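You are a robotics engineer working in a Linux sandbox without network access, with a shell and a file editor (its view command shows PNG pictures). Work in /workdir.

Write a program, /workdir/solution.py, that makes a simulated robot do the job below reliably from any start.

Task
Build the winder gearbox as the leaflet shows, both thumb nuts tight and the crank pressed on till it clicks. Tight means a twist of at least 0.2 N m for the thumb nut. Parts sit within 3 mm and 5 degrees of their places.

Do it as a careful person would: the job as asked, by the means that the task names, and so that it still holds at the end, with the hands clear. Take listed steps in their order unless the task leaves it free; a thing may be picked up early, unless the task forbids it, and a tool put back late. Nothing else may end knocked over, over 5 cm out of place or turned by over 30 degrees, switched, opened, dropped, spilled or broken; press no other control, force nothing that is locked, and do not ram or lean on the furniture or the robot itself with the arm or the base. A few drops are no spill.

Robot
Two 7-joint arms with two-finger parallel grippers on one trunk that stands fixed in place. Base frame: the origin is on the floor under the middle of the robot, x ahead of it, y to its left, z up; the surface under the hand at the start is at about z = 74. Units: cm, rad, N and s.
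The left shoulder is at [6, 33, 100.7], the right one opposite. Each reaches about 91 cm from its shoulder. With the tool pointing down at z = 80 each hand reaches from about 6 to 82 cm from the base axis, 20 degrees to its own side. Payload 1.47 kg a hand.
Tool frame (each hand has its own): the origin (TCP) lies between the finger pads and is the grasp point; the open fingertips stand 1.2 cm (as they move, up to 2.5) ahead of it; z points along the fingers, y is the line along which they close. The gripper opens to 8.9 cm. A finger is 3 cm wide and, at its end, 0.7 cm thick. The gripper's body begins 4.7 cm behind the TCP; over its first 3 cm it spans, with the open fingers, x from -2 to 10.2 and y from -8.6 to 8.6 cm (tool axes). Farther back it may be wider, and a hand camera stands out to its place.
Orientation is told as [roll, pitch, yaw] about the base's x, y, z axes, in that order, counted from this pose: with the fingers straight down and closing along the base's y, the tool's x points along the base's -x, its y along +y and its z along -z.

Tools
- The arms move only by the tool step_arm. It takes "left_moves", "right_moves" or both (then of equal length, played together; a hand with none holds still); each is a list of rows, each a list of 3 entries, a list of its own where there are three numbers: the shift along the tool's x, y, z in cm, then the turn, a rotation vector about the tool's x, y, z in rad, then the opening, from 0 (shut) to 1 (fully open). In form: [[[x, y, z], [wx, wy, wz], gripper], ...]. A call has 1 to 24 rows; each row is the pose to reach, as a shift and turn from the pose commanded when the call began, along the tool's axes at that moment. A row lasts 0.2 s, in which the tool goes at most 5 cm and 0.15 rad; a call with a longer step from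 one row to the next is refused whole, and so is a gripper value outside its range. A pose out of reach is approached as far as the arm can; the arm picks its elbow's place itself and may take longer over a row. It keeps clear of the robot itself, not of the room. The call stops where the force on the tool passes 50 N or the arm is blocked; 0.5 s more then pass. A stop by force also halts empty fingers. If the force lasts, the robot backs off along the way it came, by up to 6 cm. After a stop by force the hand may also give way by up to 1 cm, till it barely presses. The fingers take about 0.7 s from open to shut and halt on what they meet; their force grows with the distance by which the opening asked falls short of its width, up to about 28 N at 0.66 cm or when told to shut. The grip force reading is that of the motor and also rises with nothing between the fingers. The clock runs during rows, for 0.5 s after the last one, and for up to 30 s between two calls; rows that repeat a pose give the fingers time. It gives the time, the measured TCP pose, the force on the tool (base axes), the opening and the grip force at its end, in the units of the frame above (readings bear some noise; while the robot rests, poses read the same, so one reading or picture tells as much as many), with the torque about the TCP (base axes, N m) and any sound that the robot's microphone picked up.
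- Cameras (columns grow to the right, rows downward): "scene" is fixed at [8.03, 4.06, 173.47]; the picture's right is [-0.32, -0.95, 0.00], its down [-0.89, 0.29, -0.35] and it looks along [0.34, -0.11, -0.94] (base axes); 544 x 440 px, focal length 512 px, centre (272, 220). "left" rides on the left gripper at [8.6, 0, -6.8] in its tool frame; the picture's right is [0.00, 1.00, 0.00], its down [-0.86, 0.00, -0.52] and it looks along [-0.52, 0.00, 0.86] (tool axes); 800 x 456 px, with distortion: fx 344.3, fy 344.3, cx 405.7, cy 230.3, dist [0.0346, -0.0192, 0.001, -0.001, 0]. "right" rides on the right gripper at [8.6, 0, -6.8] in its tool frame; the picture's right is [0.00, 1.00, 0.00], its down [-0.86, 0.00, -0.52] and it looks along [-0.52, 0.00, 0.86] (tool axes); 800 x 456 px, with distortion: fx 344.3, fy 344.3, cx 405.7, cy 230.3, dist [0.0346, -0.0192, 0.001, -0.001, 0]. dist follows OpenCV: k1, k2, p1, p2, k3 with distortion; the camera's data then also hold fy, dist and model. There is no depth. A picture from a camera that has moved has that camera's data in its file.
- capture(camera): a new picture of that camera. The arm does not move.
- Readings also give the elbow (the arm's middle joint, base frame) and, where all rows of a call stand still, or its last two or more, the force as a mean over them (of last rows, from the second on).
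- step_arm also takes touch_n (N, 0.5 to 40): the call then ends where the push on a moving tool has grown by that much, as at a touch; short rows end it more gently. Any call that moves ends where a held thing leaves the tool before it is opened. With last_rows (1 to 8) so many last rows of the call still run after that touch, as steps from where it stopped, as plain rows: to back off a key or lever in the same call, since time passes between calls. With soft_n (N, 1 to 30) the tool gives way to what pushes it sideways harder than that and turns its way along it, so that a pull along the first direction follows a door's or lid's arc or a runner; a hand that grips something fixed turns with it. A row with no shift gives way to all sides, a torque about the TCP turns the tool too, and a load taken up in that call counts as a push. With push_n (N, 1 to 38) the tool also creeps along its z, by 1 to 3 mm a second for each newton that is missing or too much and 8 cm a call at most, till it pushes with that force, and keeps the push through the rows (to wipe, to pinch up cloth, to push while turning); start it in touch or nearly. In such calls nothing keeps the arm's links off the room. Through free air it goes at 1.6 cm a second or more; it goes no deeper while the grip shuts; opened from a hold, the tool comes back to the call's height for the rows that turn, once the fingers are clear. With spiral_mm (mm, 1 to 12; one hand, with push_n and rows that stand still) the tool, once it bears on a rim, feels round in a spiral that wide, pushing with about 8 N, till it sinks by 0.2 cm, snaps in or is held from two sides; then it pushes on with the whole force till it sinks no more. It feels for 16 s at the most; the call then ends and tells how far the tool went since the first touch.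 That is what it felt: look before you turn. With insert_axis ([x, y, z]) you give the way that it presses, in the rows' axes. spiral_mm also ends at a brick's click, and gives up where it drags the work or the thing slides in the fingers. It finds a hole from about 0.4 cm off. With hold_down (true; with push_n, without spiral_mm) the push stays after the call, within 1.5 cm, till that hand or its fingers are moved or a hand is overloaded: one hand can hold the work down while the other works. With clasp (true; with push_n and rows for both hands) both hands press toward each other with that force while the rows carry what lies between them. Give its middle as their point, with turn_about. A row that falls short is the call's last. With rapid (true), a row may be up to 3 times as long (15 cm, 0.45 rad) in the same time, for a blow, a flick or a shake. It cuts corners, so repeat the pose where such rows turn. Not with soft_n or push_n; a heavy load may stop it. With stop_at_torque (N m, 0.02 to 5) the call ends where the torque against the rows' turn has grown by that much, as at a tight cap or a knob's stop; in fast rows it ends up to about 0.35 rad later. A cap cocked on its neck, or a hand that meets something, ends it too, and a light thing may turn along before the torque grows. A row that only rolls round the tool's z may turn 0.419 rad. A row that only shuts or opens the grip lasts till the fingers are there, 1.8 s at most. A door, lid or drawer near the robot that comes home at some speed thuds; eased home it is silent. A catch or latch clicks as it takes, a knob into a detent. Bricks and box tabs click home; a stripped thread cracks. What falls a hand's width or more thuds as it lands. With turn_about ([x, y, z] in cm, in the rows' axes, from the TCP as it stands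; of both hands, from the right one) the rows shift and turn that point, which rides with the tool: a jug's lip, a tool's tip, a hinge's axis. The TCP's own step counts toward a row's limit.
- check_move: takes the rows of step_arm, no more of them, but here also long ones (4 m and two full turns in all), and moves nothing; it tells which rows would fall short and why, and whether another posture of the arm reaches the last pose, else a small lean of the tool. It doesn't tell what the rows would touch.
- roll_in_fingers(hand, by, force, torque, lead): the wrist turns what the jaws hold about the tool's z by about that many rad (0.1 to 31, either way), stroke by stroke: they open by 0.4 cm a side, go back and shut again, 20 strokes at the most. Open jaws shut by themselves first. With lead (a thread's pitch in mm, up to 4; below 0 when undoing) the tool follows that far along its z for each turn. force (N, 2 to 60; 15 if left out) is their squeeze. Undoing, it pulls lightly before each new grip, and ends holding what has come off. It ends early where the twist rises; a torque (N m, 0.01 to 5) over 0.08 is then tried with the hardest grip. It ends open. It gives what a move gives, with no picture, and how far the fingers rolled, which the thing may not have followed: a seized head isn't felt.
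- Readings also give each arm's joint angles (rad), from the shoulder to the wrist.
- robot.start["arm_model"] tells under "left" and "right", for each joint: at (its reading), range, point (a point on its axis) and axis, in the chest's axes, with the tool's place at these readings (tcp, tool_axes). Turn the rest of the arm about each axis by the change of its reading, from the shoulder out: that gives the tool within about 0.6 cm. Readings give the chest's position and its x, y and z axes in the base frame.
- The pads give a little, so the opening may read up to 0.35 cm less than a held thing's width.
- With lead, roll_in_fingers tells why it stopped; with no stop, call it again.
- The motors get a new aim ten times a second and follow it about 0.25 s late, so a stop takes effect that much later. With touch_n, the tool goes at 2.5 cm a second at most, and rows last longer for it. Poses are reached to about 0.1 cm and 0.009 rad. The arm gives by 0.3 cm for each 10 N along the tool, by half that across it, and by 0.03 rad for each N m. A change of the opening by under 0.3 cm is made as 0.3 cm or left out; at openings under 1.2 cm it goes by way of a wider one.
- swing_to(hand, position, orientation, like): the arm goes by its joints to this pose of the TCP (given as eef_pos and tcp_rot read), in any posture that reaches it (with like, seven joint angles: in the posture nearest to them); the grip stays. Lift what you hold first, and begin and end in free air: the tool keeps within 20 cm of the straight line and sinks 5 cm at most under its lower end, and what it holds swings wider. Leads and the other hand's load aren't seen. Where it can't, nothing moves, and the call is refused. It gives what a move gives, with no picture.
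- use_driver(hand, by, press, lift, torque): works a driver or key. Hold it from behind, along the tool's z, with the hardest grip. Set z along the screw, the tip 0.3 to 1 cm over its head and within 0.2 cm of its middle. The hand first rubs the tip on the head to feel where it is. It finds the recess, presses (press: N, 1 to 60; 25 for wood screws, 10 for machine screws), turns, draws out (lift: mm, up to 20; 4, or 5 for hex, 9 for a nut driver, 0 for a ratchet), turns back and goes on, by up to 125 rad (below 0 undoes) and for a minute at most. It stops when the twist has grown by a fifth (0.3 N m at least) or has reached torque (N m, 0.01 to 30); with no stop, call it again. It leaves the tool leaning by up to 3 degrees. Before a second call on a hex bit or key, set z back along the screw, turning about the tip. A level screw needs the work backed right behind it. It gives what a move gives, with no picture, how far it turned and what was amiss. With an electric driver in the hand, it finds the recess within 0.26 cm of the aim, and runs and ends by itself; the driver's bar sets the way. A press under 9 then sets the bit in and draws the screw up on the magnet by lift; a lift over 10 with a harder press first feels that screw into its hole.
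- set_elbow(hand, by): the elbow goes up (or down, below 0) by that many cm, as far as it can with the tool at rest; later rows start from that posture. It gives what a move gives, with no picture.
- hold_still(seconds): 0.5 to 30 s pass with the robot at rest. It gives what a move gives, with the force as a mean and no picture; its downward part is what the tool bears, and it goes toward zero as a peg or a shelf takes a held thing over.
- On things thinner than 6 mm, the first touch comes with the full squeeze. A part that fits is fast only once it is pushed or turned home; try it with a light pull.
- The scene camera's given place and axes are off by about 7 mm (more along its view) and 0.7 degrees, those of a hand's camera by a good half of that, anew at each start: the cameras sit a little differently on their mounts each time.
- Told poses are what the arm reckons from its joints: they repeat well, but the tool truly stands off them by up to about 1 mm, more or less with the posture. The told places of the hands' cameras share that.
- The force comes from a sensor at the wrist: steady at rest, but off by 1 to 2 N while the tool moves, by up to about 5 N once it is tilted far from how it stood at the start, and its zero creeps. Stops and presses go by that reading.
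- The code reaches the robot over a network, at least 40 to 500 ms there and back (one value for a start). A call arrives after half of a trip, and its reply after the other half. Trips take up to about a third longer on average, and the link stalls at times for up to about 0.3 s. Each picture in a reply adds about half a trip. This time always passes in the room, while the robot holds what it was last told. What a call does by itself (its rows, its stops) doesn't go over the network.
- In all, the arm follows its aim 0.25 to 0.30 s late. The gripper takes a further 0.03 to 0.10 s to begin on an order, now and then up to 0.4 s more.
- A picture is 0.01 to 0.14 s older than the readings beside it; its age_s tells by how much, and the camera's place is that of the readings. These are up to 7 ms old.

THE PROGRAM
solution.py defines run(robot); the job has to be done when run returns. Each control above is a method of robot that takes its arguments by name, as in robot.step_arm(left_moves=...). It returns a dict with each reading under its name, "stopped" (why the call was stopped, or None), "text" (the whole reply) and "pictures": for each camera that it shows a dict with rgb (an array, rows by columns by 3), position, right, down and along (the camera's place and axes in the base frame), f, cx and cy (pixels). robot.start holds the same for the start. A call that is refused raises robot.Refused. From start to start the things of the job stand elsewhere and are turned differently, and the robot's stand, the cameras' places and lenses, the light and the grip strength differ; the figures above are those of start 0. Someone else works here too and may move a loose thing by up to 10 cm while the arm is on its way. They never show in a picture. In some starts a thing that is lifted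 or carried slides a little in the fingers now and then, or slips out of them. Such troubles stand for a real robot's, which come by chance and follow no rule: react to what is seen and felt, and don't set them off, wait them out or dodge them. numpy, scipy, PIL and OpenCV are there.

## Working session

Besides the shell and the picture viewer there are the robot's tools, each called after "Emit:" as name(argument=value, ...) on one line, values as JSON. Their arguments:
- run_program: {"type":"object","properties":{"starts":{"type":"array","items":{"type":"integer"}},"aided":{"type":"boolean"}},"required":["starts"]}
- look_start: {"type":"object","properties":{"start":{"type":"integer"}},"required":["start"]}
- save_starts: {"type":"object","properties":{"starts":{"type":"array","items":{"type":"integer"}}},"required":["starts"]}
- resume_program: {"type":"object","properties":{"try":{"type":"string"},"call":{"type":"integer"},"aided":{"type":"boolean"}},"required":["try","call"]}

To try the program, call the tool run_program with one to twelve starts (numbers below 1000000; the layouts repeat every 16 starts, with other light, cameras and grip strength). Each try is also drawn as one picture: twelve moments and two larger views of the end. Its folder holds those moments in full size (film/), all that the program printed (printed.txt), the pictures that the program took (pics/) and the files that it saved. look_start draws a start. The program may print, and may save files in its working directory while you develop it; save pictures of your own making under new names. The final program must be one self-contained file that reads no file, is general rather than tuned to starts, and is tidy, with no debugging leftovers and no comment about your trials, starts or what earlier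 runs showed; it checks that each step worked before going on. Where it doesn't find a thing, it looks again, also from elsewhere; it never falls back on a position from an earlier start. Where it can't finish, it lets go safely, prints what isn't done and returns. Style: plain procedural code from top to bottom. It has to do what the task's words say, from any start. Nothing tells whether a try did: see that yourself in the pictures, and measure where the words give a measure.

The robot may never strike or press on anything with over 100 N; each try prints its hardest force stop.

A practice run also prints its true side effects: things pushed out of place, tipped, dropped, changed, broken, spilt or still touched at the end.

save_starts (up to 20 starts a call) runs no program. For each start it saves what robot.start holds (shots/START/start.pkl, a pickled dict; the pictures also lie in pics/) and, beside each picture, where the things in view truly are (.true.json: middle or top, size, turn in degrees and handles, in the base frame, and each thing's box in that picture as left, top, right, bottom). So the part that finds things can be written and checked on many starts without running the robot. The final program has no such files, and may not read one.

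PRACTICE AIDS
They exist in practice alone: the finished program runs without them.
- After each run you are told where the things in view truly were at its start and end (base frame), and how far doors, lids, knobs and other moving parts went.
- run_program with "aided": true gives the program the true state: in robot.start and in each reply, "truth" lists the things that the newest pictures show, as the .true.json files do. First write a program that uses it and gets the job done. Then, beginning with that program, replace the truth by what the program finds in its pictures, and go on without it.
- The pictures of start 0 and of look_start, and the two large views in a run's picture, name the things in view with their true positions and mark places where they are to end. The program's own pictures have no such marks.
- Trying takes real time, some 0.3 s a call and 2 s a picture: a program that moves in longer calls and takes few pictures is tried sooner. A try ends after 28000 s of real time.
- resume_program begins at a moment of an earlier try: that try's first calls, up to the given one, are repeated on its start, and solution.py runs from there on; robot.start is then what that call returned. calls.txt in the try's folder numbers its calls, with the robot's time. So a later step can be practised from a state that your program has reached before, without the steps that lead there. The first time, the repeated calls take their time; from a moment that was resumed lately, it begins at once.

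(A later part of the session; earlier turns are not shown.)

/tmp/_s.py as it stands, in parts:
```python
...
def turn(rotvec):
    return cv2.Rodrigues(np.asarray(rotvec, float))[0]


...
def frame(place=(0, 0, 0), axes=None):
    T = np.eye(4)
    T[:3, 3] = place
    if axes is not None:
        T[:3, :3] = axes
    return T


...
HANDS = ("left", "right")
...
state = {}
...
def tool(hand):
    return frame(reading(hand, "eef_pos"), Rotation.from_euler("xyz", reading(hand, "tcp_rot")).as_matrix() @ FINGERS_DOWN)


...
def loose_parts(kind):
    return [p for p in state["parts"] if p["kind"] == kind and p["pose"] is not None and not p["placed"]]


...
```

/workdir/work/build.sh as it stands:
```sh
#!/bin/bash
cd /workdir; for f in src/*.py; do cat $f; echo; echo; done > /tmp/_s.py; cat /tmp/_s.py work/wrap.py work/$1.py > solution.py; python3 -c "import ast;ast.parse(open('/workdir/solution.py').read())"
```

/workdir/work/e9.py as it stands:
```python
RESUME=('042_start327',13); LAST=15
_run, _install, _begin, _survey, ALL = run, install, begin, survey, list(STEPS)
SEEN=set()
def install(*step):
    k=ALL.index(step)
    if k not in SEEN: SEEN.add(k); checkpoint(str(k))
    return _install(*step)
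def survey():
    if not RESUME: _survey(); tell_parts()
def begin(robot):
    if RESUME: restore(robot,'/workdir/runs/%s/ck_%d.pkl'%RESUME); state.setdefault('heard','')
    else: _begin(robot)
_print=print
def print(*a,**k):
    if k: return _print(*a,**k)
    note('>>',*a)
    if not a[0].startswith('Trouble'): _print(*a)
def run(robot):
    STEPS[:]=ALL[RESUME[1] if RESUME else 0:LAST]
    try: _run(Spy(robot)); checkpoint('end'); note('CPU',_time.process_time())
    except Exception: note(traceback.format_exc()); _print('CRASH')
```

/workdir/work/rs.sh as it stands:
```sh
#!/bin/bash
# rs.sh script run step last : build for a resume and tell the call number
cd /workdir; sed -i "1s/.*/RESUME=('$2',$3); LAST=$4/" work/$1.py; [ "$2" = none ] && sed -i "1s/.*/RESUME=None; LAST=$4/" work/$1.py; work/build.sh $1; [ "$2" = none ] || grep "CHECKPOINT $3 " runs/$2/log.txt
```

```bash
cd /workdir; grep -n -B4 -A3 "PICK thumb nut \[52.722" runs/042_start327/log.txt | cut -c1-200; cat work/e11.py; cat src/55_survey.py | sed -n 1,219p
```

```text
757-  view 86 right
758-  #510 961s swin r [47.12, -3.07, 93.08] [-0.002, -0.002, 1.574] F [0.5, 0.6, 0.5] Mz 0.05 w 0.0    q [ 1.079  0.18  -0.478  1.951  0.096  1.03   2.126]
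759-  view 87 right
760-   candidates thumb nut [85, 86, 87] [(0.91, 52.7, 0.5, 75.2, 1.0), (0.85, 52.7, 0.5, 75.2, 1.0)]
761:PICK thumb nut [52.722  0.548 74.   ] [-0. -0.  1.] 0.0 right fit (0, 0, 0.3) 4.7 2.09 [0. 0. 0.]
762-  #512 963s step r [47.08, -3.07, 93.07] [-0.002, -0.002, 1.567] F [0.7, 0.7, 0.4] Mz 0.05 w 3.99    q [ 1.08   0.18  -0.476  1.953  0.098  1.03   2.135]
763-  #513 965s swin r [52.74, 0.6, 87.8] [-0.002, 0.0, 2.094] F [0.9, 0.7, 0.6] Mz 0.05 w 3.99    q [ 0.784  0.443 -0.188  1.723  0.096  0.984  1.609]
764-  view 88 right
RESUME=None; LAST=15
_run, _install, _begin, _survey, ALL = run, install, begin, survey, list(STEPS)
SEEN=set()
def install(*step):
    k=ALL.index(step)
    if k not in SEEN: SEEN.add(k); checkpoint(str(k))
    return _install(*step)
def survey():
    if not RESUME: _survey(); tell_parts()
def begin(robot):
    if RESUME: restore(robot,'/workdir/runs/%s/ck_%d.pkl'%RESUME); state.setdefault('heard','')
    else: _begin(robot)
_print=print
def print(*a,**k):
    if k: return _print(*a,**k)
    note('>>',*a)
    if not a[0].startswith('Trouble'): _print(*a)
def run(robot):
    STEPS[:]=ALL[RESUME[1] if RESUME else 0:LAST]
    try: _run(Spy(robot)); checkpoint('end'); note('CPU',_time.process_time())
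    except Exception: note(traceback.format_exc()); _print('CRASH')
# development only: lets parts go on the way, to practise finding them again
DROPPED={}; RNG=[]
def chance():
    if not RNG: RNG.append(np.random.default_rng(int(np.abs(state['robot'].start['pictures']['scene']['rgb'].astype(int)).sum())%100000+SALT))
    return RNG[0]
SALT=0; P_DROP=0.75; P_LATE=0.12
def plan_drop():
    k=max(SEEN) if SEEN else -1
    if k not in DROPPED: u=chance().uniform(); DROPPED[k]='late' if u<P_LATE else 'swing' if u<P_DROP else None
    return k
def let_slip(hand,poses):
    note('DEV DROP',state['held'][hand]['part']['kind'],tool(hand)[:3,3])
    state['asked'][hand]=opening(hand)+1.0; play(hand,poses); set_fingers(hand,0)
    raise Trouble('dev drop did not let go')
_swing,_glide=swing,glide
def swing(hand,goal,posture,halvings=3):
    if len(state['held'])==1 and hand in state['held'] and DROPPED[plan_drop()]=='swing':
        DROPPED[plan_drop()]=None; q=joints(hand); qs=q+np.linspace(chance().uniform(0.05,0.9),1,200)[:,None]*(posture-q); Ts=forward(hand,qs)[2]
        _swing(hand,Ts[0],qs[0]); rows=[Ts[0]]
        for T in Ts:
            if len(rows)<3 and (np.linalg.norm((T-rows[-1])[:3,3])>3 or np.linalg.norm(rotvec_of(T[:3,:3].T@rows[-1][:3,:3]))>0.12): rows.append(T)
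        let_slip(hand,rows[1:] or rows)
    return _swing(hand,goal,posture,halvings)
def glide(hand,goal,pace=3.0,**g):
    if hand in state['held'] and len(state['held'])==1 and DROPPED[plan_drop()]=='late' and np.linalg.norm((goal-state['aim'][hand])[:2,3])>5:
        DROPPED[plan_drop()]=None; a=state['aim'][hand]; f=chance().uniform(0.1,0.8); _glide(hand,shifted(a,f*(goal-a)[:3,3]))
        let_slip(hand,[shifted(a,min(1,f+0.3)*(goal-a)[:3,3])])
    return _glide(hand,goal,pace,**g)
# ---------------------------------------------------------------------------------------------
# Looking over the table
# ---------------------------------------------------------------------------------------------

COUNTS = {"plate": 1, "double gear": 1, "crank gear": 1, "crank": 1, "spool pinion": 1,
          "bearing": 6, "thumb nut": 2, "spacer": 2}
LEAST_SCORES = {"bearing": 0.48, "thumb nut": 0.62, "spacer": 0.65}
LOOKOUTS = {"right": [(48, -33, np.pi / 2), (33, -12, -0.1), (35, -15, -np.pi / 2), (58, -15, -np.pi / 2)],
            "left": [(42, 42, -np.pi / 2), (62, 30, -np.pi / 2), (33, 12, 0.1), (42, 8, np.pi / 2)]}
CLOSER_LOOKS = [(66, -33), (40, -38), (33, -15), (60, -10), (82, -35), (35, 15), (55, 12), (45, 35), (68, 25), (82, 18)]


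def tour(hand):
    """Pictures of the table from high up."""
    views = []
    park(OTHER[hand])
    for x, y, yaw in LOOKOUTS[hand]:
        travel(hand, frame((x, y, 104), tool_axes(yaw)))
        views.append(look(hand))
    return views


def look_around(hand, point, count, distance=13.0, spread=0.0):
    """Pictures of a point from poses that are as unlike one another as the arm can manage."""
    outward = cross(unit((point - shoulder(hand)) * [1, 1, 0]), UP)
    leans = [0 * UP] + [turn(UP * way) @ outward * size for size in (0.35, 0.65) for way in (0, 1.2, -1.2)]
    goals = np.array([frame(point, tool_axes(yaw, lean)) @ frame((0, aside, -distance - 8 * np.linalg.norm(lean)))
                      for lean in leans for yaw in np.pi / 2 + np.arange(8) * np.pi / 4 for aside in (-spread, spread)])
    room = room_without()
    goals = goals[tools_clear(room, goals, gripper_points(opening(hand)), 2.0, 10.0)]
    postures, found = pick_postures(room, hand, goals)
    goals, postures, chosen, views = goals[found], postures[found], [0], []
    if len(goals) == 0:
        return views
    while len(chosen) < min(count, len(goals)):
        likeness = np.einsum("nij,mij->nm", goals[:, :3, :3], goals[chosen, :3, :3]).max(1)
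        likeness += 0.02 * (-1) ** len(chosen) * np.einsum("ni,ni->n", goals[:, :3, 1], goals[:, :3, 3] - point)
        chosen.append(np.argmin(likeness + 4 * goals[:, 2, 2] * (len(chosen) == 1)))
    park(OTHER[hand])
    for k in sorted(chosen, key=lambda k: postures[k, 6] * np.sign(-joints(hand)[6])):
        travel(hand, goals[k], postures[k])
        views.append(look(hand))
    return views


def map_room(views):
    """Where the table is bare and where the wall runs. Large things at the back are leaflets that lean back."""
    ground = np.stack([MAP_X, MAP_Y, np.full(MAP_SIZE, TABLE_Z)], -1)
    bare = np.zeros(MAP_SIZE, np.uint8)
    for view in views:
        pixels = project(view, ground)
        bare |= (in_picture(view, pixels) & ((ground - view["pose"][:3, 3]) @ view["pose"][:3, 2] > 1)
                 & (sample(widened(hidden_mask(view), 2.0), pixels) == 0)
                 & (sample(cv2.blur(colour_map(view, "green"), (3, 3)), pixels) > 0.6))
    _, labels, stats, _ = cv2.connectedComponentsWithStats(cv2.morphologyEx(bare, cv2.MORPH_OPEN, np.ones((5, 5))))
    bare = labels == 1 + np.argmax(stats[1:, cv2.CC_STAT_AREA])
    edge = np.percentile(MAP_Y[0, bare[bare.sum(1) > 80].argmax(1)], 30)
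    front = np.percentile(MAP_X[bare[:, bare.sum(0) > 40].argmax(0), 0], 30)
    table = (MAP_Y > edge) & (MAP_X > front)
    covered = (table & ~bare & (MAP_X > front + 33)).astype(np.uint8)
    sheets, wide = [cv2.morphologyEx(covered, cv2.MORPH_OPEN, np.ones((size, size))) for size in (57, 13)]
    for _ in range(20):
        sheets = cv2.dilate(sheets, np.ones((3, 3))) & wide
    behind = np.cumsum(np.maximum.accumulate(sheets, 0), 0) * MAP_CELL
    tall = np.where(behind > 0, TABLE_Z + np.minimum(1.0 + 1.6 * behind, 28), 0).astype(np.float32)
    state.update(wall=edge - 1.5, bare=bare, table=table, tall=tall)


def on_base(places):
    return (np.abs(apply(inverse(state["base"]), places))[..., :2] < [11.3, 4.8]).all(-1)


def may_be_at(kind, guesses):
    """Those of the poses in which a loose part not yet known may be."""
    middles = guesses[:, :3] @ np.append(inner_points(kind).mean(0), 1)
    free = state["table"][cells(middles)] & (state["tall"][cells(middles)] == 0) & (np.abs(middles[:, :2]) < [96, 64]).all(1)
    for part in state["parts"]:
        if part["pose"] is not None and part["kind"] != "plate":
            least = 0.7 if part["placed"] and part["kind"] != kind else 1.5
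            free &= np.linalg.norm(middles - middle_of(part["kind"], part["pose"]), axis=1) > least
    return guesses[free]


def lost_parts():
    held = [h["part"] for h in state["held"].values()]
    return [p for p in state["parts"] if p["pose"] is None and not any(p is h for h in held)]


def loose_parts(kind):
    return [p for p in state["parts"] if p["kind"] == kind and p["pose"] is not None and not p["placed"]]


def candidates(views, kind, count, strays):
    """Where the views show a part of this kind on the table and, with strays, on or against other things."""
    known = [(p["pose"], BULK[p["kind"]]) for p in state["parts"] if p["placed"]] + [(state["base"], [SOLE, BLOCK] + STUDS)]
    masked = [dict(view, maps=dict(view["maps"], fingers=hidden_mask(view, known))) for view in views]
    guesses = may_be_at(kind, table_guesses(masked, kind))
    found = best_fits(masked, kind, guesses[~on_base(guesses[:, :3, 3])], count + 6)
    if strays:
        found += [(score - 0.06, T) for score, T in best_fits(views, kind, may_be_at(kind, stray_guesses(views, kind)), 4)]
    if strays and kind == "spacer":
        guesses = may_be_at(kind, spacer_guesses(views, state["base"]))
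        found += [(score - 0.13, T) for score, T in best_fits(views, kind, guesses, 3)]
    denials = [place for denied, place in state["denied"] if denied == kind]
    found = [(score - 0.08 * sum(np.linalg.norm(middle_of(kind, T) - place) < 1.5 for place in denials), T) for score, T in found]
    return sorted(found, key=lambda fit: -fit[0])


def list_parts(views, strays=False):
    """Gives a pose to each lost part that the views show."""
    for kind in COUNTS:
        missing = [p for p in lost_parts() if p["kind"] == kind]
        if missing and views:
            for score, T in candidates(views, kind, len(missing), strays):
                if missing and score > LEAST_SCORES.get(kind, 0.55) and len(may_be_at(kind, T[None])):
                    missing.pop(0)["pose"] = T


def map_clutter():
    """All else that covers the table is taken to be low things, which the fingers should avoid."""
    other = (state["table"] & ~state["bare"]).astype(np.uint8)
    shapes = [apply(p["pose"], body_of(p["kind"])) for p in state["parts"] if p["pose"] is not None]
    for points in shapes + [apply(state["base"], SOLE)]:
        other[widened(footprint(points), 1.0) > 0] = 0
    state["clutter"] = cv2.morphologyEx(other, cv2.MORPH_OPEN, np.ones((5, 5))) * np.float32(TABLE_Z + 2.1)


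def look_closer(wanting):
    for x, y in CLOSER_LOOKS:
        if wanting():
            list_parts(look_around("left" if y > 0 else "right", np.array([x, y, TABLE_Z]), 3, 20.0), strays=True)


def survey():
    views = {hand: tour(hand) for hand in ("right", "left")}
    for hand in HANDS:
        gains = colour_balance(views[hand])
        state["balance"][hand] *= gains
        for view in views[hand]:
            view["rgb"] *= np.float32(gains)
    map_room(views["left"] + views["right"])
    bases = [T for T in map(spot_base, views["left"] + views["right"]) if T is not None]
    for hand, x, y in [("left", 48, 5), ("right", 48, -15), ("right", 66, -15), ("right", 35, -15), ("left", 62, 15)]:
        if not bases:
            bases = [T for T in map(spot_base, look_around(hand, np.array([x, y, TABLE_Z]), 2, 22)) if T is not None]
    if not bases:
        raise Trouble("the base is not to be seen")
    state["base"] = bases[0]
    for hand in HANDS:
        for distance in (14, 17, 21):
            views[hand] += look_around(hand, apply(state["base"], [0, DOT_SIDE / 2, BLOCK_TOP]), 4, distance, 6.0)
            found = calibrate(views[hand])
            if found:
                break
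        else:
            raise Trouble(f"the {hand} camera does not find the base")
        state["correction"][hand], state["base by"][hand] = found
        for view in views[hand]:
            view.update(pose=view["told"] @ state["correction"][hand], maps={})
    state["base"] = state["base by"]["right"]
    map_room(views["left"] + views["right"])
    list_parts(views["left"] + views["right"])
    list_parts(views["left"] + views["right"], strays=True)
    look_closer(lost_parts)
    map_clutter()


def lose(part, place):
    part.update({"pose": None, "last seen": place, "searches": 0})


def deny(part):
    """Gives up a part's supposed pose, and trusts a later sighting of it in the same place less."""
    place = middle_of(part["kind"], part["pose"])
    state["denied"].append((part["kind"], place))
    lose(part, place)


def review(view):
    """Forgets the places of loose parts that this view shows to be bare table."""
    for part in state["parts"]:
        if part["pose"] is not None and not part["placed"]:
            points = apply(part["pose"], inner_points(part["kind"]))
            pixels, depth = project(view, points), (points - view["pose"][:3, 3]) @ view["pose"][:3, 2]
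            if depth.min() > 3 and (in_picture(view, pixels) * sample(colour_map(view, "green"), pixels[None])[0]).mean() > 0.6:
                lose(part, points.mean(0))


def search(kind):
    """Looks for lost parts where they were last seen and, if none of this kind is at hand, all over the table."""
    for part in lost_parts():
        if "last seen" in part and (part["searches"] == 0 or part["kind"] == kind):
            point, views = np.append(part["last seen"][:2], TABLE_Z), []
            hands = sorted(HANDS, key=lambda h: np.linalg.norm(point - shoulder(h)))
            part["searches"] += 1
            for hand, distance in zip(hands + hands[:1], np.roll([19.0, 23.0, 13.0], part["searches"] - 1)):
                if part["pose"] is None:
                    views += look_around(hand, point, 3, distance)
                    list_parts(views, strays=True)
    if not loose_parts(kind):
        views = tour("right") + tour("left")
        for view in views:
            review(view)
        list_parts(views, strays=True)
        look_closer(lambda: not loose_parts(kind))


def begin(robot):
    nothing = np.zeros(MAP_SIZE, np.float32)
    state.update({"robot": robot, "now": robot.start, "tall": nothing, "clutter": nothing, "base by": {}, "held": {}, "heard": "",
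                  "parts": [{"kind": kind, "pose": None, "placed": False, "tried": [], "retries": 0}
                            for kind in COUNTS for _ in range(COUNTS[kind])],
                  "denied": [], "asked": dict.fromkeys(HANDS, OPEN), "balance": dict.fromkeys(HANDS, 1.0),
                  "correction": dict.fromkeys(HANDS, np.eye(4)), "mounts": {hand: [] for hand in HANDS}})
    load_arms(robot.start)
    state["aim"] = {hand: tool(hand) for hand in HANDS}
    state["parked"] = {hand: postures_for(hand, PARKED[hand], SWIVELS[hand][0])[0][0] for hand in HANDS}
    balls, radii = arm_balls("right", joints("right"))
    state["wall"] = min(-50.0, (balls[0, :, 1] - radii).min() - 0.5, tool("right")[1, 3] - 12)
```

```bash
cd /workdir; sed -e "1s/.*/RESUME=('042_start327',13); LAST=14/" work/e9.py > work/e15.py; cat >> work/e15.py <<'E'
_b2=begin
def begin(robot):
    _b2(robot); CALLS[0]=511
    for h in HANDS: state['aim'][h]=tool(h)
    state['asked']['right']=0
    p=loose_parts('thumb nut')[0]; p['pose']=frame((52.722,0.548,74.0))
E
work/build.sh e15
```

```text
(no output)
```

Emit:
resume_program(try="042_start327", call=511)

```text
start 327: the program ran to its end; ended at 1140 s after 42 calls; force stops 0; side effects: none; picture: runs/047_start327/film.png
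truly, at the start (base frame, cm): crank gear middle [76.3, 16.9, 78.2], turned 136.0 degrees; double gear middle [53.7, -8.3, 77.0], turned -172.0 degrees; spool pinion middle [78.8, -5.6, 77.0], turned 74.0 degrees; ball bearing middle [63.9, -29.2, 74.4], turned 156.0 degrees; ball bearing middle [89.2, -37.8, 74.4], turned -65.0 degrees; ball bearing middle [60.4, -3.9, 74.4], turned -88.0 degrees; ball bearing middle [70.6, -28.9, 74.4], turned -172.0 degrees; ball bearing middle [65.7, -46.1, 74.4], turned -73.0 degrees; ball bearing middle [79.4, -11.4, 74.4], turned 44.0 degrees; bearing plate middle [56.4, 18.3, 74.4], turned -129.0 degrees; spacer tube middle [57.0, -27.8, 76.0], turned 21.0 degrees; spacer tube middle [68.8, 13.1, 76.3], turned 155.0 degrees; thumb nut middle [72.1, -47.2, 74.6], turned 169.0 degrees; thumb nut middle [72.1, -34.1, 74.6], turned 95.0 degrees; crank middle [53.4, 4.2, 74.9], turned 63.0 degrees; red bracket middle [64.0, 31.2, 75.0], turned -98.0 degrees
truly, at the end (base frame, cm): crank gear middle [68.5, -8.4, 79.2], turned 99.0 degrees; double gear middle [68.6, -12.1, 78.3], turned 166.0 degrees; spool pinion middle [68.6, -15.7, 78.3], turned -66.0 degrees; ball bearing middle [68.5, -8.4, 75.9], turned -18.0 degrees; ball bearing middle [68.5, -8.4, 80.8], turned -99.0 degrees; ball bearing middle [68.6, -15.7, 75.9], turned -166.0 degrees; ball bearing middle [68.6, -15.7, 80.8], turned -44.0 degrees; ball bearing middle [68.6, -12.1, 80.8], turned -14.0 degrees; bearing plate middle [68.6, -12.0, 80.4], turned -90.0 degrees; spacer tube middle [68.6, -20.2, 78.0], turned -159.0 degrees; spacer tube middle [68.5, -3.8, 78.0], turned 126.0 degrees; thumb nut middle [68.5, -3.8, 81.5], turned -137.0 degrees; thumb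 nut middle [68.6, -20.2, 81.5], turned -93.0 degrees; crank middle [53.4, 4.2, 74.9], turned 63.0 degrees; brown mailer right front ear middle [50.6, 46.8, 74.1], turned to -0.0 degrees (shut 90.0, open 0.0); brown mailer right inner wall middle [59.5, 39.8, 74.1], turned to 0.0 degrees (shut 90.0, open 0.0)
truly, parts that move: brown mailer right front ear turns from 90 (shut) to 0 (open) degrees: -0 at the start, -0 to -0 on the way, -0 at the end; brown mailer front wall turns from 90 (shut) to 0 (open) degrees: 0 at the start, 0 to 0 on the way, 0 at the end; brown mailer right inner wall turns from 90 (shut) to 0 (open) degrees: 0 at the start, 0 to 0 on the way, 0 at the end; brown mailer right wall top turns from 90 (shut) to 0 (open) degrees: 0 at the start, 0 to 0 on the way, 0 at the end; brown mailer right outer wall turns from 90 (shut) to 0 (open) degrees: 0 at the start, 0 to 0 on the way, 0 at the end
The gearbox is built: both thumb nuts are tight and the crank has clicked.
```

```bash
cd /workdir; grep -v -E "^\s+(fit|view|held )" runs/047_start327/log.txt | cut -c1-300 | head -70; grep -v -E "^\s+(fit|view|held )" runs/042_start327/log.txt | grep -A26 "PICK thumb nut \[52.722" | cut -c1-300
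```

```text
CHECKPOINT 13 call 511
PICK thumb nut [52.722  0.548 74.   ] [0. 0. 1.] 0.0 right fit (0, 0, 0.3) 4.7 2.09 [0. 0. 0.]
  #512 963s step r [47.11, -3.03, 93.05] [0.002, 0.0, 1.571] F [0.6, 0.6, 0.3] Mz 0.06 w 4.03   heard: thud q [ 1.122  0.187 -0.524  1.948  0.11   1.035  2.121]
  #513 964s swin r [52.71, 0.58, 87.79] [0.0, 0.002, 2.098] F [0.6, 0.6, 0.6] Mz 0.06 w 4.03    q [ 0.794  0.443 -0.199  1.723  0.099  0.986  1.604]
>> Trouble: the thumb nut is not where it was.
SEARCH ['thumb nut']
  #515 967s swin r [33.02, -32.97, 103.98] [0.002, 0.0, 1.569] F [1.1, 0.5, 0.3] Mz 0.05 w 4.03    q [-0.22  -0.738  0.157  2.445  0.106  1.431  1.454]
  #516 971s swin l [56.11, 14.82, 93.31] [-0.632, 0.143, -0.047] F [0.3, 0.5, 0.0] Mz -0.02 w 5.78    q [0.098 0.3   0.005 1.845 0.695 1.199 2.915]
  #518 972s swin l [52.71, 0.61, 93.04] [-0.002, 0.0, -1.572] F [0.3, 0.3, -0.6] Mz -0.02 w 5.78    q [0.604 0.36  0.003 1.679 0.    1.105 2.176]
  #520 975s swin l [52.67, 0.62, 93.04] [-0.003, 0.002, -3.141] F [0.3, 0.5, -0.2] Mz -0.02 w 5.78    q [ 0.569  0.358  0.045  1.682 -0.021  1.101  0.623]
  #521 978s swin l [52.69, 0.61, 93.0] [-0.004, 0.0, 1.575] F [0.3, 0.2, -0.2] Mz -0.01 w 5.78    q [ 0.607  0.356  0.     1.689 -0.003  1.094 -0.96 ]
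   candidates thumb nut [81, 82, 83] [(0.94, 47.2, -3.2, 75.2, 1.0), (0.87, 47.2, -3.2, 75.2, 1.0)]
PICK thumb nut [47.162 -3.172 74.   ] [-0. -0.  1.] 0.0 right fit (0, 0, 0.3) 2.6 2.09 [0. 0. 0.]
  #523 983s swin l [32.94, 40.09, 104.04] [0.003, 0.002, -1.567] F [0.2, 0.4, -0.2] Mz -0.01 w 5.78    q [-0.278 -0.7    0.016  2.431  0.009  1.407  1.307]
  #524 984s step r [33.0, -32.98, 104.05] [0.0, 0.0, 1.573] F [0.5, 0.4, 0.6] Mz 0.06 w 4.03    q [-0.218 -0.74   0.155  2.445  0.105  1.431  1.45 ]
  #525 986s swin r [47.25, -3.13, 87.81] [0.002, 0.002, 2.094] F [0.4, 0.7, 0.8] Mz 0.05 w 4.03    q [ 0.869  0.239 -0.257  2.018  0.075  0.895  1.62 ]
   at [47.182 -3.088 74.   ] [-0.  0.  1.] -0.0
  #527 987s step r [47.27, -3.03, 79.23] [0.002, 0.0, 2.093] F [0.6, 0.6, 0.8] Mz 0.05 w 4.03    q [ 0.843  0.398 -0.22   2.077  0.134  0.681  1.583]
   at [47.195 -3.106 74.   ] [ 0. -0.  1.] -0.0
  #529 988s step r [47.17, -3.09, 78.27] [0.0, 0.0, 2.093] F [0.6, 0.5, 0.6] Mz 0.06 w 4.03    q [ 0.84   0.417 -0.216  2.084  0.141  0.656  1.578]
  #530 990s step r [47.23, -3.07, 76.85] [0.0, 0.0, 2.094] F [0.6, 0.3, 0.8] Mz 0.06 w 4.03 {'touch_n': 3.5}   q [ 0.833  0.449 -0.208  2.082  0.154  0.623  1.569]
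  #531 992s step r [47.24, -3.07, 76.86] [0.0, 0.0, 2.094] F [0.6, 0.5, 0.9] Mz 0.06 w 2.74    q [ 0.833  0.449 -0.208  2.082  0.154  0.625  1.569]
  #532 993s step r [47.19, -3.06, 85.37] [0.0, 0.0, 2.094] F [0.5, 0.4, 0.0] Mz 0.05 w 2.74    q [ 0.853  0.278 -0.237  2.044  0.087  0.831  1.614]
FIT thumb nut [-8.26  0.    6.9 ] right
  #533 997s swin r [54.86, -2.7, 86.63] [0.009, -0.002, -2.098] F [0.4, 0.5, 0.3] Mz 0.05 w 2.74    q [ 0.679  0.452 -0.14   1.74   0.063  0.951 -0.529]
  #534 1000s swin r [61.7, -3.66, 87.27] [-0.002, -0.003, -0.005] F [0.5, 0.4, 0.0] Mz 0.05 w 2.74    q [ 0.597  0.634 -0.152  1.435  0.098  1.079 -2.707]
   base moves [-0.054 -0.027] 0.0046
  #536 1002s step r [68.53, -3.64, 87.36] [0.0, 0.007, -0.004] F [0.4, 0.7, -0.1] Mz 0.05 w 2.74    q [ 0.499  0.927 -0.124  0.929  0.106  1.297 -2.744]
  #537 1004s step r [68.55, -3.69, 84.82] [0.0, 0.006, -0.003] F [0.5, 0.6, 0.2] Mz 0.05 w 2.74 {'touch_n': 4}   q [ 0.499  0.941 -0.119  0.976  0.105  1.236 -2.744]
   goal [68.523 -3.725 83.85 ]
  #538 1006s step r [68.52, -3.73, 84.31] [0.0, 0.006, -0.003] F [0.4, 0.2, 0.4] Mz 0.05 w 2.74 {'touch_n': 2.5} stopped in row 9 (right hand): the force on the tool changed by as much as was asked  q [ 0.499  0.942 -0.119  0.988  0.103  1.222 -2.744]
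  #539 1012s step r [68.53, -3.73, 84.31] [0.0, 0.007, -0.005] F [-1.6, -1.5, 2.3] Mz 0.06 w 2.74 {'push_n': 3}   q [ 0.496  0.948 -0.115  0.979  0.101  1.227 -2.744]
  #540 1017s step r [68.61, -3.72, 84.22] [-0.003, -0.001, -2.595] F [-2.0, -2.0, 3.2] Mz 0.07 w 2.74 {'push_n': 4}   q [ 0.668  0.99  -0.459  0.977  0.405  1.255 -0.276]
  #541 1018s step r [68.61, -3.71, 84.21] [-0.004, -0.002, -2.597] F [0.6, 0.4, 0.7] Mz 0.06 w 4.03    q [ 0.668  0.988 -0.459  0.977  0.403  1.255 -0.276]
  #542 1019s step r [68.61, -3.72, 84.22] [-0.004, -0.002, -2.597] F [0.6, 0.5, 0.7] Mz 0.05 w 4.03    q [ 0.668  0.988 -0.459  0.977  0.403  1.255 -0.276]
  #543 1020s step r [68.6, -3.73, 84.14] [-0.004, -0.002, -2.597] F [0.5, 0.4, 0.8] Mz 0.05 w 4.03    q [ 0.668  0.99  -0.459  0.979  0.403  1.251 -0.276]
  #544 1021s step r [68.6, -3.73, 84.15] [-0.004, -0.002, -2.597] F [0.6, 0.4, 0.7] Mz 0.05 w 4.03 {'touch_n': 4}   q [ 0.668  0.99  -0.459  0.979  0.403  1.251 -0.276]
  #545 1084s roll r [68.56, -3.76, 83.69] [0.011, -0.015, 0.536] F [0.6, 0.6, 0.8] Mz 0.06 w 4.1 {'by': 31, 'force': 15, 'torque': 0.3, 'lead': 1.25}  fingers rolled: 18.85 | strokes: 7 q [ 0.679  0.97  -0.461  1.031  0.417  1.208  2.862]
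  #546 1129s roll r [68.57, -3.71, 83.65] [-0.004, 0.016, -2.14] F [0.5, 0.6, 0.9] Mz 0.06 w 4.1 {'by': 31, 'force': 15, 'torque': 0.3, 'lead': 1.25} the twist at the wrist rose to the torque asked for fingers rolled: 3.84 | strokes: 5 q [ 0.332  0.935  0.187  1.031 -0.15   1.176 -0.503]
  #547 1130s step r [68.58, -3.73, 85.85] [-0.004, 0.016, -2.14] F [0.4, 0.6, 0.7] Mz 0.05 w 4.1    q [ 0.333  0.916  0.188  1.004 -0.147  1.222 -0.504]
  #548 1131s step r [68.57, -3.73, 85.85] [-0.004, 0.016, -2.14] F [0.5, 0.6, 0.8] Mz 0.05 w 1.22    q [ 0.333  0.915  0.188  1.004 -0.147  1.223 -0.504]
  #549 1132s step r [68.57, -3.72, 85.86] [0.003, 0.005, -2.14] F [0.7, 0.6, 0.8] Mz 0.06 w 1.22    q [ 0.342  0.923  0.183  0.986 -0.154  1.237 -0.499]
  #550 1133s step r [68.57, -3.71, 85.33] [0.002, 0.005, -2.14] F [0.5, 0.7, 0.9] Mz 0.06 w 1.22 {'touch_n': 4}   q [ 0.342  0.929  0.183  0.991 -0.155  1.227 -0.499]
  #551 1136s step r [68.59, -3.7, 84.66] [0.002, 0.005, -2.14] F [0.6, 0.8, 1.5] Mz 0.06 w 1.22 {'touch_n': 3} stopped in row 8 (right hand): the force on the tool changed by as much as was asked  q [ 0.34   0.935  0.182  0.998 -0.155  1.213 -0.499]
   TOP off 0.06
  #552 1137s step r [68.6, -3.7, 86.87] [0.002, 0.004, -2.138] F [0.6, 0.7, 0.9] Mz 0.05 w 1.22    q [ 0.344  0.923  0.183  0.956 -0.152  1.271 -0.503]
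>> The gearbox is built: both thumb nuts are tight and the crank has clicked.
  #553 1140s swin r [32.99, -32.99, 104.06] [0.0, -0.003, 1.571] F [0.6, 0.5, 0.9] Mz 0.06 w 1.22    q [-0.22  -0.742  0.154  2.445  0.108  1.433  1.45 ]
CHECKPOINT end call 553
CPU 3.292912505
PICK thumb nut [52.722  0.548 74.   ] [-0. -0.  1.] 0.0 right fit (0, 0, 0.3) 4.7 2.09 [0. 0. 0.]
  #512 963s step r [47.08, -3.07, 93.07] [-0.002, -0.002, 1.567] F [0.7, 0.7, 0.4] Mz 0.05 w 3.99    q [ 1.08   0.18  -0.476  1.953  0.098  1.03   2.135]
  #513 965s swin r [52.74, 0.6, 87.8] [-0.002, 0.0, 2.094] F [0.9, 0.7, 0.6] Mz 0.05 w 3.99    q [ 0.784  0.443 -0.188  1.723  0.096  0.984  1.609]
   at [52.683  0.564 74.   ] [-0.  0.  1.] 0.0
  #515 966s step r [52.69, 0.55, 79.23] [0.0, 0.002, 2.094] F [0.6, 0.6, 0.6] Mz 0.06 w 3.99    q [ 0.77   0.574 -0.166  1.785  0.126  0.792  1.588]
   at [52.686  0.548 74.   ] [ 0. -0.  1.] -0.0
  #517 968s step r [52.7, 0.57, 78.23] [0.0, 0.002, 2.094] F [0.7, 0.5, 0.6] Mz 0.05 w 3.99    q [ 0.768  0.593 -0.164  1.787  0.129  0.771  1.587]
  #518 970s step r [52.72, 0.62, 76.81] [0.0, 0.002, 2.094] F [0.6, 0.5, 0.5] Mz 0.05 w 3.99 {'touch_n': 3.5}   q [ 0.764  0.621 -0.159  1.789  0.134  0.744  1.583]
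  #519 970s step r [52.72, 0.62, 76.84] [0.0, 0.002, 2.094] F [0.5, 0.5, 0.9] Mz 0.06 w 2.74    q [ 0.766  0.62  -0.159  1.789  0.134  0.744  1.583]
  #520 972s step r [52.68, 0.5, 85.3] [0.002, 0.001, 2.095] F [0.3, 0.4, -0.1] Mz 0.04 w 2.74    q [ 0.778  0.475 -0.18   1.749  0.101  0.927  1.604]
FIT thumb nut [-8.26  0.    6.9 ] right
  #521 976s swin r [57.37, -1.17, 86.38] [0.005, -0.002, -2.094] F [0.4, 0.6, 0.1] Mz 0.05 w 2.74    q [ 0.66   0.552 -0.127  1.59   0.073  1.004 -0.538]
  #522 979s swin r [61.72, -3.67, 87.24] [0.0, 0.0, -0.007] F [0.5, 0.5, 0.0] Mz 0.05 w 2.74    q [ 0.604  0.637 -0.162  1.431  0.108  1.082 -2.714]
   base moves [-0.012 -0.026] 0.0061
  #524 981s step r [68.7, -3.69, 87.21] [0.0, 0.0, -0.007] F [0.4, 0.5, 0.0] Mz 0.05 w 2.74    q [ 0.506  0.929 -0.136  0.934  0.115  1.286 -2.744]
  #525 983s step r [68.66, -3.69, 84.73] [0.0, -0.001, -0.007] F [0.4, 0.4, 0.1] Mz 0.05 w 2.74 {'touch_n': 4}   q [ 0.504  0.942 -0.131  0.981  0.112  1.223 -2.744]
   goal [68.696 -3.729 83.717]
  #526 986s step r [68.69, -3.69, 84.35] [0.0, 0.0, -0.007] F [0.7, 0.5, 1.1] Mz 0.05 w 2.74 {'touch_n': 2.5} stopped in row 11 (right hand): the force on the tool changed by as much as was asked  q [ 0.504  0.946 -0.129  0.984  0.112  1.216 -2.744]
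  #527 991s step r [68.62, -3.8, 83.73] [0.0, 0.002, -0.009] F [-2.7, -1.4, 2.0] Mz 0.05 w 2.74 {'push_n': 3}   q [ 0.503  0.948 -0.126  0.997  0.108  1.206 -2.744]
  #528 996s step r [68.61, -3.77, 83.71] [0.003, 0.005, -2.597] F [-0.1, -0.5, 3.6] Mz 0.06 w 2.74 {'push_n': 4}   q [ 0.684  0.986 -0.473  1.004  0.412  1.229 -0.279]
  #529 998s step r [68.62, -3.77, 83.5] [-0.005, 0.003, -2.597] F [0.6, 0.5, 0.6] Mz 0.06 w 4.03    q [ 0.677  0.991 -0.468  0.998  0.417  1.232 -0.283]
  #530 998s step r [68.69, -3.71, 83.51] [-0.003, 0.002, -2.597] F [0.5, 0.6, 0.7] Mz 0.06 w 4.03    q [ 0.675  0.997 -0.468  0.988  0.417  1.236 -0.281]
  #531 999s step r [68.69, -3.7, 83.53] [-0.005, 0.003, -2.597] F [0.5, 0.5, 0.8] Mz 0.05 w 4.03 {'touch_n': 4}   q [ 0.675  0.997 -0.468  0.988  0.417  1.236 -0.281]
  #532 1062s roll r [68.61, -3.87, 83.43] [0.007, -0.01, 0.545] F [0.5, 0.5, 0.7] Mz 0.06 w 4.1 {'by': 31, 'force': 15, 'torque': 0.3, 'lead': np.float64(1.25)}  fingers rolled: 18.85 | strokes: 7 q [ 0.679  0.981 -0.466  1.021  0.419  1.215  2.854]
  #533 1123s roll r [68.62, -3.76, 83.45] [0.0, -0.009, 0.71] F [0.6, 0.5, 0.9] Mz 0.06 w 4.1 {'by': 31, 'force': 15, 'torque': 0.3, 'lead': np.float64(1.25)}  fingers rolled: 15.533 | strokes: 6 q [ 0.637  0.967 -0.38   1.018  0.335  1.204  2.723]
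  #534 1124s step r [68.56, -3.79, 85.79] [0.0, -0.009, 0.71] F [0.5, 0.4, 0.9] Mz 0.06 w 4.1    q [ 0.635  0.944 -0.384  0.991  0.328  1.25   2.73 ]
  #535 1125s step r [68.55, -3.79, 85.78] [0.0, -0.009, 0.71] F [0.6, 0.6, 0.9] Mz 0.05 w 1.25    q [ 0.635  0.946 -0.384  0.99   0.328  1.251  2.73 ]
```

```bash
cd /workdir; sed -e "1s/.*/RESUME=('042_start423',12); LAST=13/" work/e9.py > work/e15.py; cat >> work/e15.py <<'E'
_b2=begin
def begin(robot):
    _b2(robot)
    for p in loose_parts('thumb nut'): p['pose']=p['pose']@frame((0, 0, 1.2), turn([np.pi, 0, 0]))
E
work/build.sh e15
```

```text
(no output)
```

Emit:
resume_program(try="042_start423", call=429)

```text
start 423: the program ran to its end; ended at 1048 s after 140 calls; force stops 0; side effects: none; picture: runs/048_start423/film.png
truly, at the start (base frame, cm): crank gear middle [76.3, 16.9, 78.2], turned 136.0 degrees; double gear middle [53.7, -8.3, 77.0], turned -172.0 degrees; spool pinion middle [78.8, -5.6, 77.0], turned 74.0 degrees; ball bearing middle [63.9, -29.2, 74.4], turned 156.0 degrees; ball bearing middle [89.2, -37.8, 74.4], turned -65.0 degrees; ball bearing middle [60.4, -3.9, 74.4], turned -88.0 degrees; ball bearing middle [70.6, -28.9, 74.4], turned -172.0 degrees; ball bearing middle [65.7, -46.1, 74.4], turned -73.0 degrees; ball bearing middle [79.4, -11.4, 74.4], turned 44.0 degrees; bearing plate middle [56.4, 18.3, 74.4], turned -129.0 degrees; spacer tube middle [57.0, -27.8, 76.0], turned 21.0 degrees; spacer tube middle [68.8, 13.1, 76.3], turned 155.0 degrees; thumb nut middle [72.1, -47.2, 74.6], turned 169.0 degrees; thumb nut middle [72.1, -34.1, 74.6], turned 95.0 degrees; crank middle [53.4, 4.2, 74.9], turned 63.0 degrees; gearbox base middle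 [68.5, -12.0, 77.8], turned -90.0 degrees
truly, at the end (base frame, cm): crank gear middle [68.7, -8.5, 79.2], turned 79.0 degrees; double gear middle [68.7, -12.1, 78.3], turned 170.0 degrees; spool pinion middle [68.6, -15.7, 78.3], turned -42.0 degrees; ball bearing middle [68.7, -8.5, 75.9], turned -16.0 degrees; ball bearing middle [68.8, -8.4, 80.8], turned 172.0 degrees; ball bearing middle [68.6, -15.7, 75.9], turned -164.0 degrees; ball bearing middle [68.7, -15.7, 80.8], turned -45.0 degrees; ball bearing middle [68.7, -12.1, 80.8], turned 70.0 degrees; bearing plate middle [68.7, -12.1, 80.4], turned -91.0 degrees; spacer tube middle [68.6, -20.3, 78.0], turned -159.0 degrees; spacer tube middle [68.7, -3.9, 78.0], turned 95.0 degrees; thumb nut middle [72.1, -47.2, 74.6], turned 169.0 degrees; thumb nut middle [68.6, -20.3, 81.5], turned -39.0 degrees; crank middle [53.4, 4.2, 74.9], turned 63.0 degrees; brown mailer right front ear middle [50.6, 46.8, 74.1], turned to -0.0 degrees (shut 90.0, open 0.0); brown mailer front wall middle [50.5, 59.0, 74.1], turned to 0.0 degrees (shut 90.0, open 0.0)
truly, parts that move: brown mailer right front ear turns from 90 (shut) to 0 (open) degrees: -0 at the start, -0 to -0 on the way, -0 at the end; brown mailer front wall turns from 90 (shut) to 0 (open) degrees: 0 at the start, 0 to 0 on the way, 0 at the end; brown mailer right inner wall turns from 90 (shut) to 0 (open) degrees: 0 at the start, 0 to 0 on the way, 0 at the end; brown mailer right wall top turns from 90 (shut) to 0 (open) degrees: 0 at the start, 0 to 0 on the way, 0 at the end; brown mailer right outer wall turns from 90 (shut) to 0 (open) degrees: 0 at the start, 0 to 0 on the way, 0 at the end
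The gearbox is built: both thumb nuts are tight and the crank has clicked.
```

```bash
cd /workdir; grep -E "^(PICK|FIT|PUT|HAND|>>|CHECKPOINT|SEARCH)|TOP|roll" runs/048_start423/log.txt | cut -c1-220; work/rs.sh e9 none 0 15
```

```text
CHECKPOINT 12 call 429
PICK thumb nut [ 72.123 -33.9    75.2  ] [-0. -0. -1.] 0.0 right put down (0, 0, 0) 17.2 1.05 [ 0.39  -0.225  0.   ]
PUT DOWN
PICK thumb nut [46.698 -2.477 75.377] [ 0.5   -0.866 -0.   ] 0.524 right put down (0, 0, 0.6) 11.2 2.09 [0. 0. 0.]
PUT DOWN
SEARCH ['thumb nut']
PICK thumb nut [45.815 -2.137 74.   ] [-0. -0.  1.] 0.0 right fit (0, 0, 0.3) 2.4 -1.05 [0. 0. 0.]
FIT thumb nut [8.26 0.   6.9 ] right
>> Trouble: the thumb nut does not take the thread this way up.
PUT DOWN
PICK thumb nut [47.  -3.  75.2] [ 0. -0. -1.] 0.524 right put down (0, 0, 0) 16.7 -0.26 [-0.116 -0.435  0.   ]
PUT DOWN
PICK thumb nut [47.427 -3.427 75.38 ] [-0.707  0.707 -0.   ] 0.785 right put down (0, 0, 0.6) 11.3 -0.79 [0. 0. 0.]
PUT DOWN
SEARCH ['thumb nut']
PICK thumb nut [47.234 -3.15  74.   ] [-0. -0.  1.] 0.0 right fit (0, 0, 0.3) 2.4 2.09 [0. 0. 0.]
FIT thumb nut [8.26 0.   6.9 ] right
  #561 1003s roll r [68.57, -20.21, 83.85] [0.012, 0.0, 0.192] F [0.3, -0.4, -0.2] Mz 0.0 w 4.1 {'by': 31, 'force': 15, 'torque': 0.3, 'lead': 1.25}  fingers rolled: 17.628 | strokes: 7 q [ 0.597  0.785 -0.569  1.398  0.
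  #562 1038s roll r [68.55, -20.2, 83.75] [0.002, -0.007, 0.977] F [0.4, -0.7, -0.3] Mz -0.01 w 4.18 {'by': 31, 'force': 15, 'torque': 0.3, 'lead': 1.25} the twist at the wrist rose to the torque asked for fingers rolled
   TOP off 0.01
>> The gearbox is built: both thumb nuts are tight and the crank has clicked.
CHECKPOINT end call 569
```

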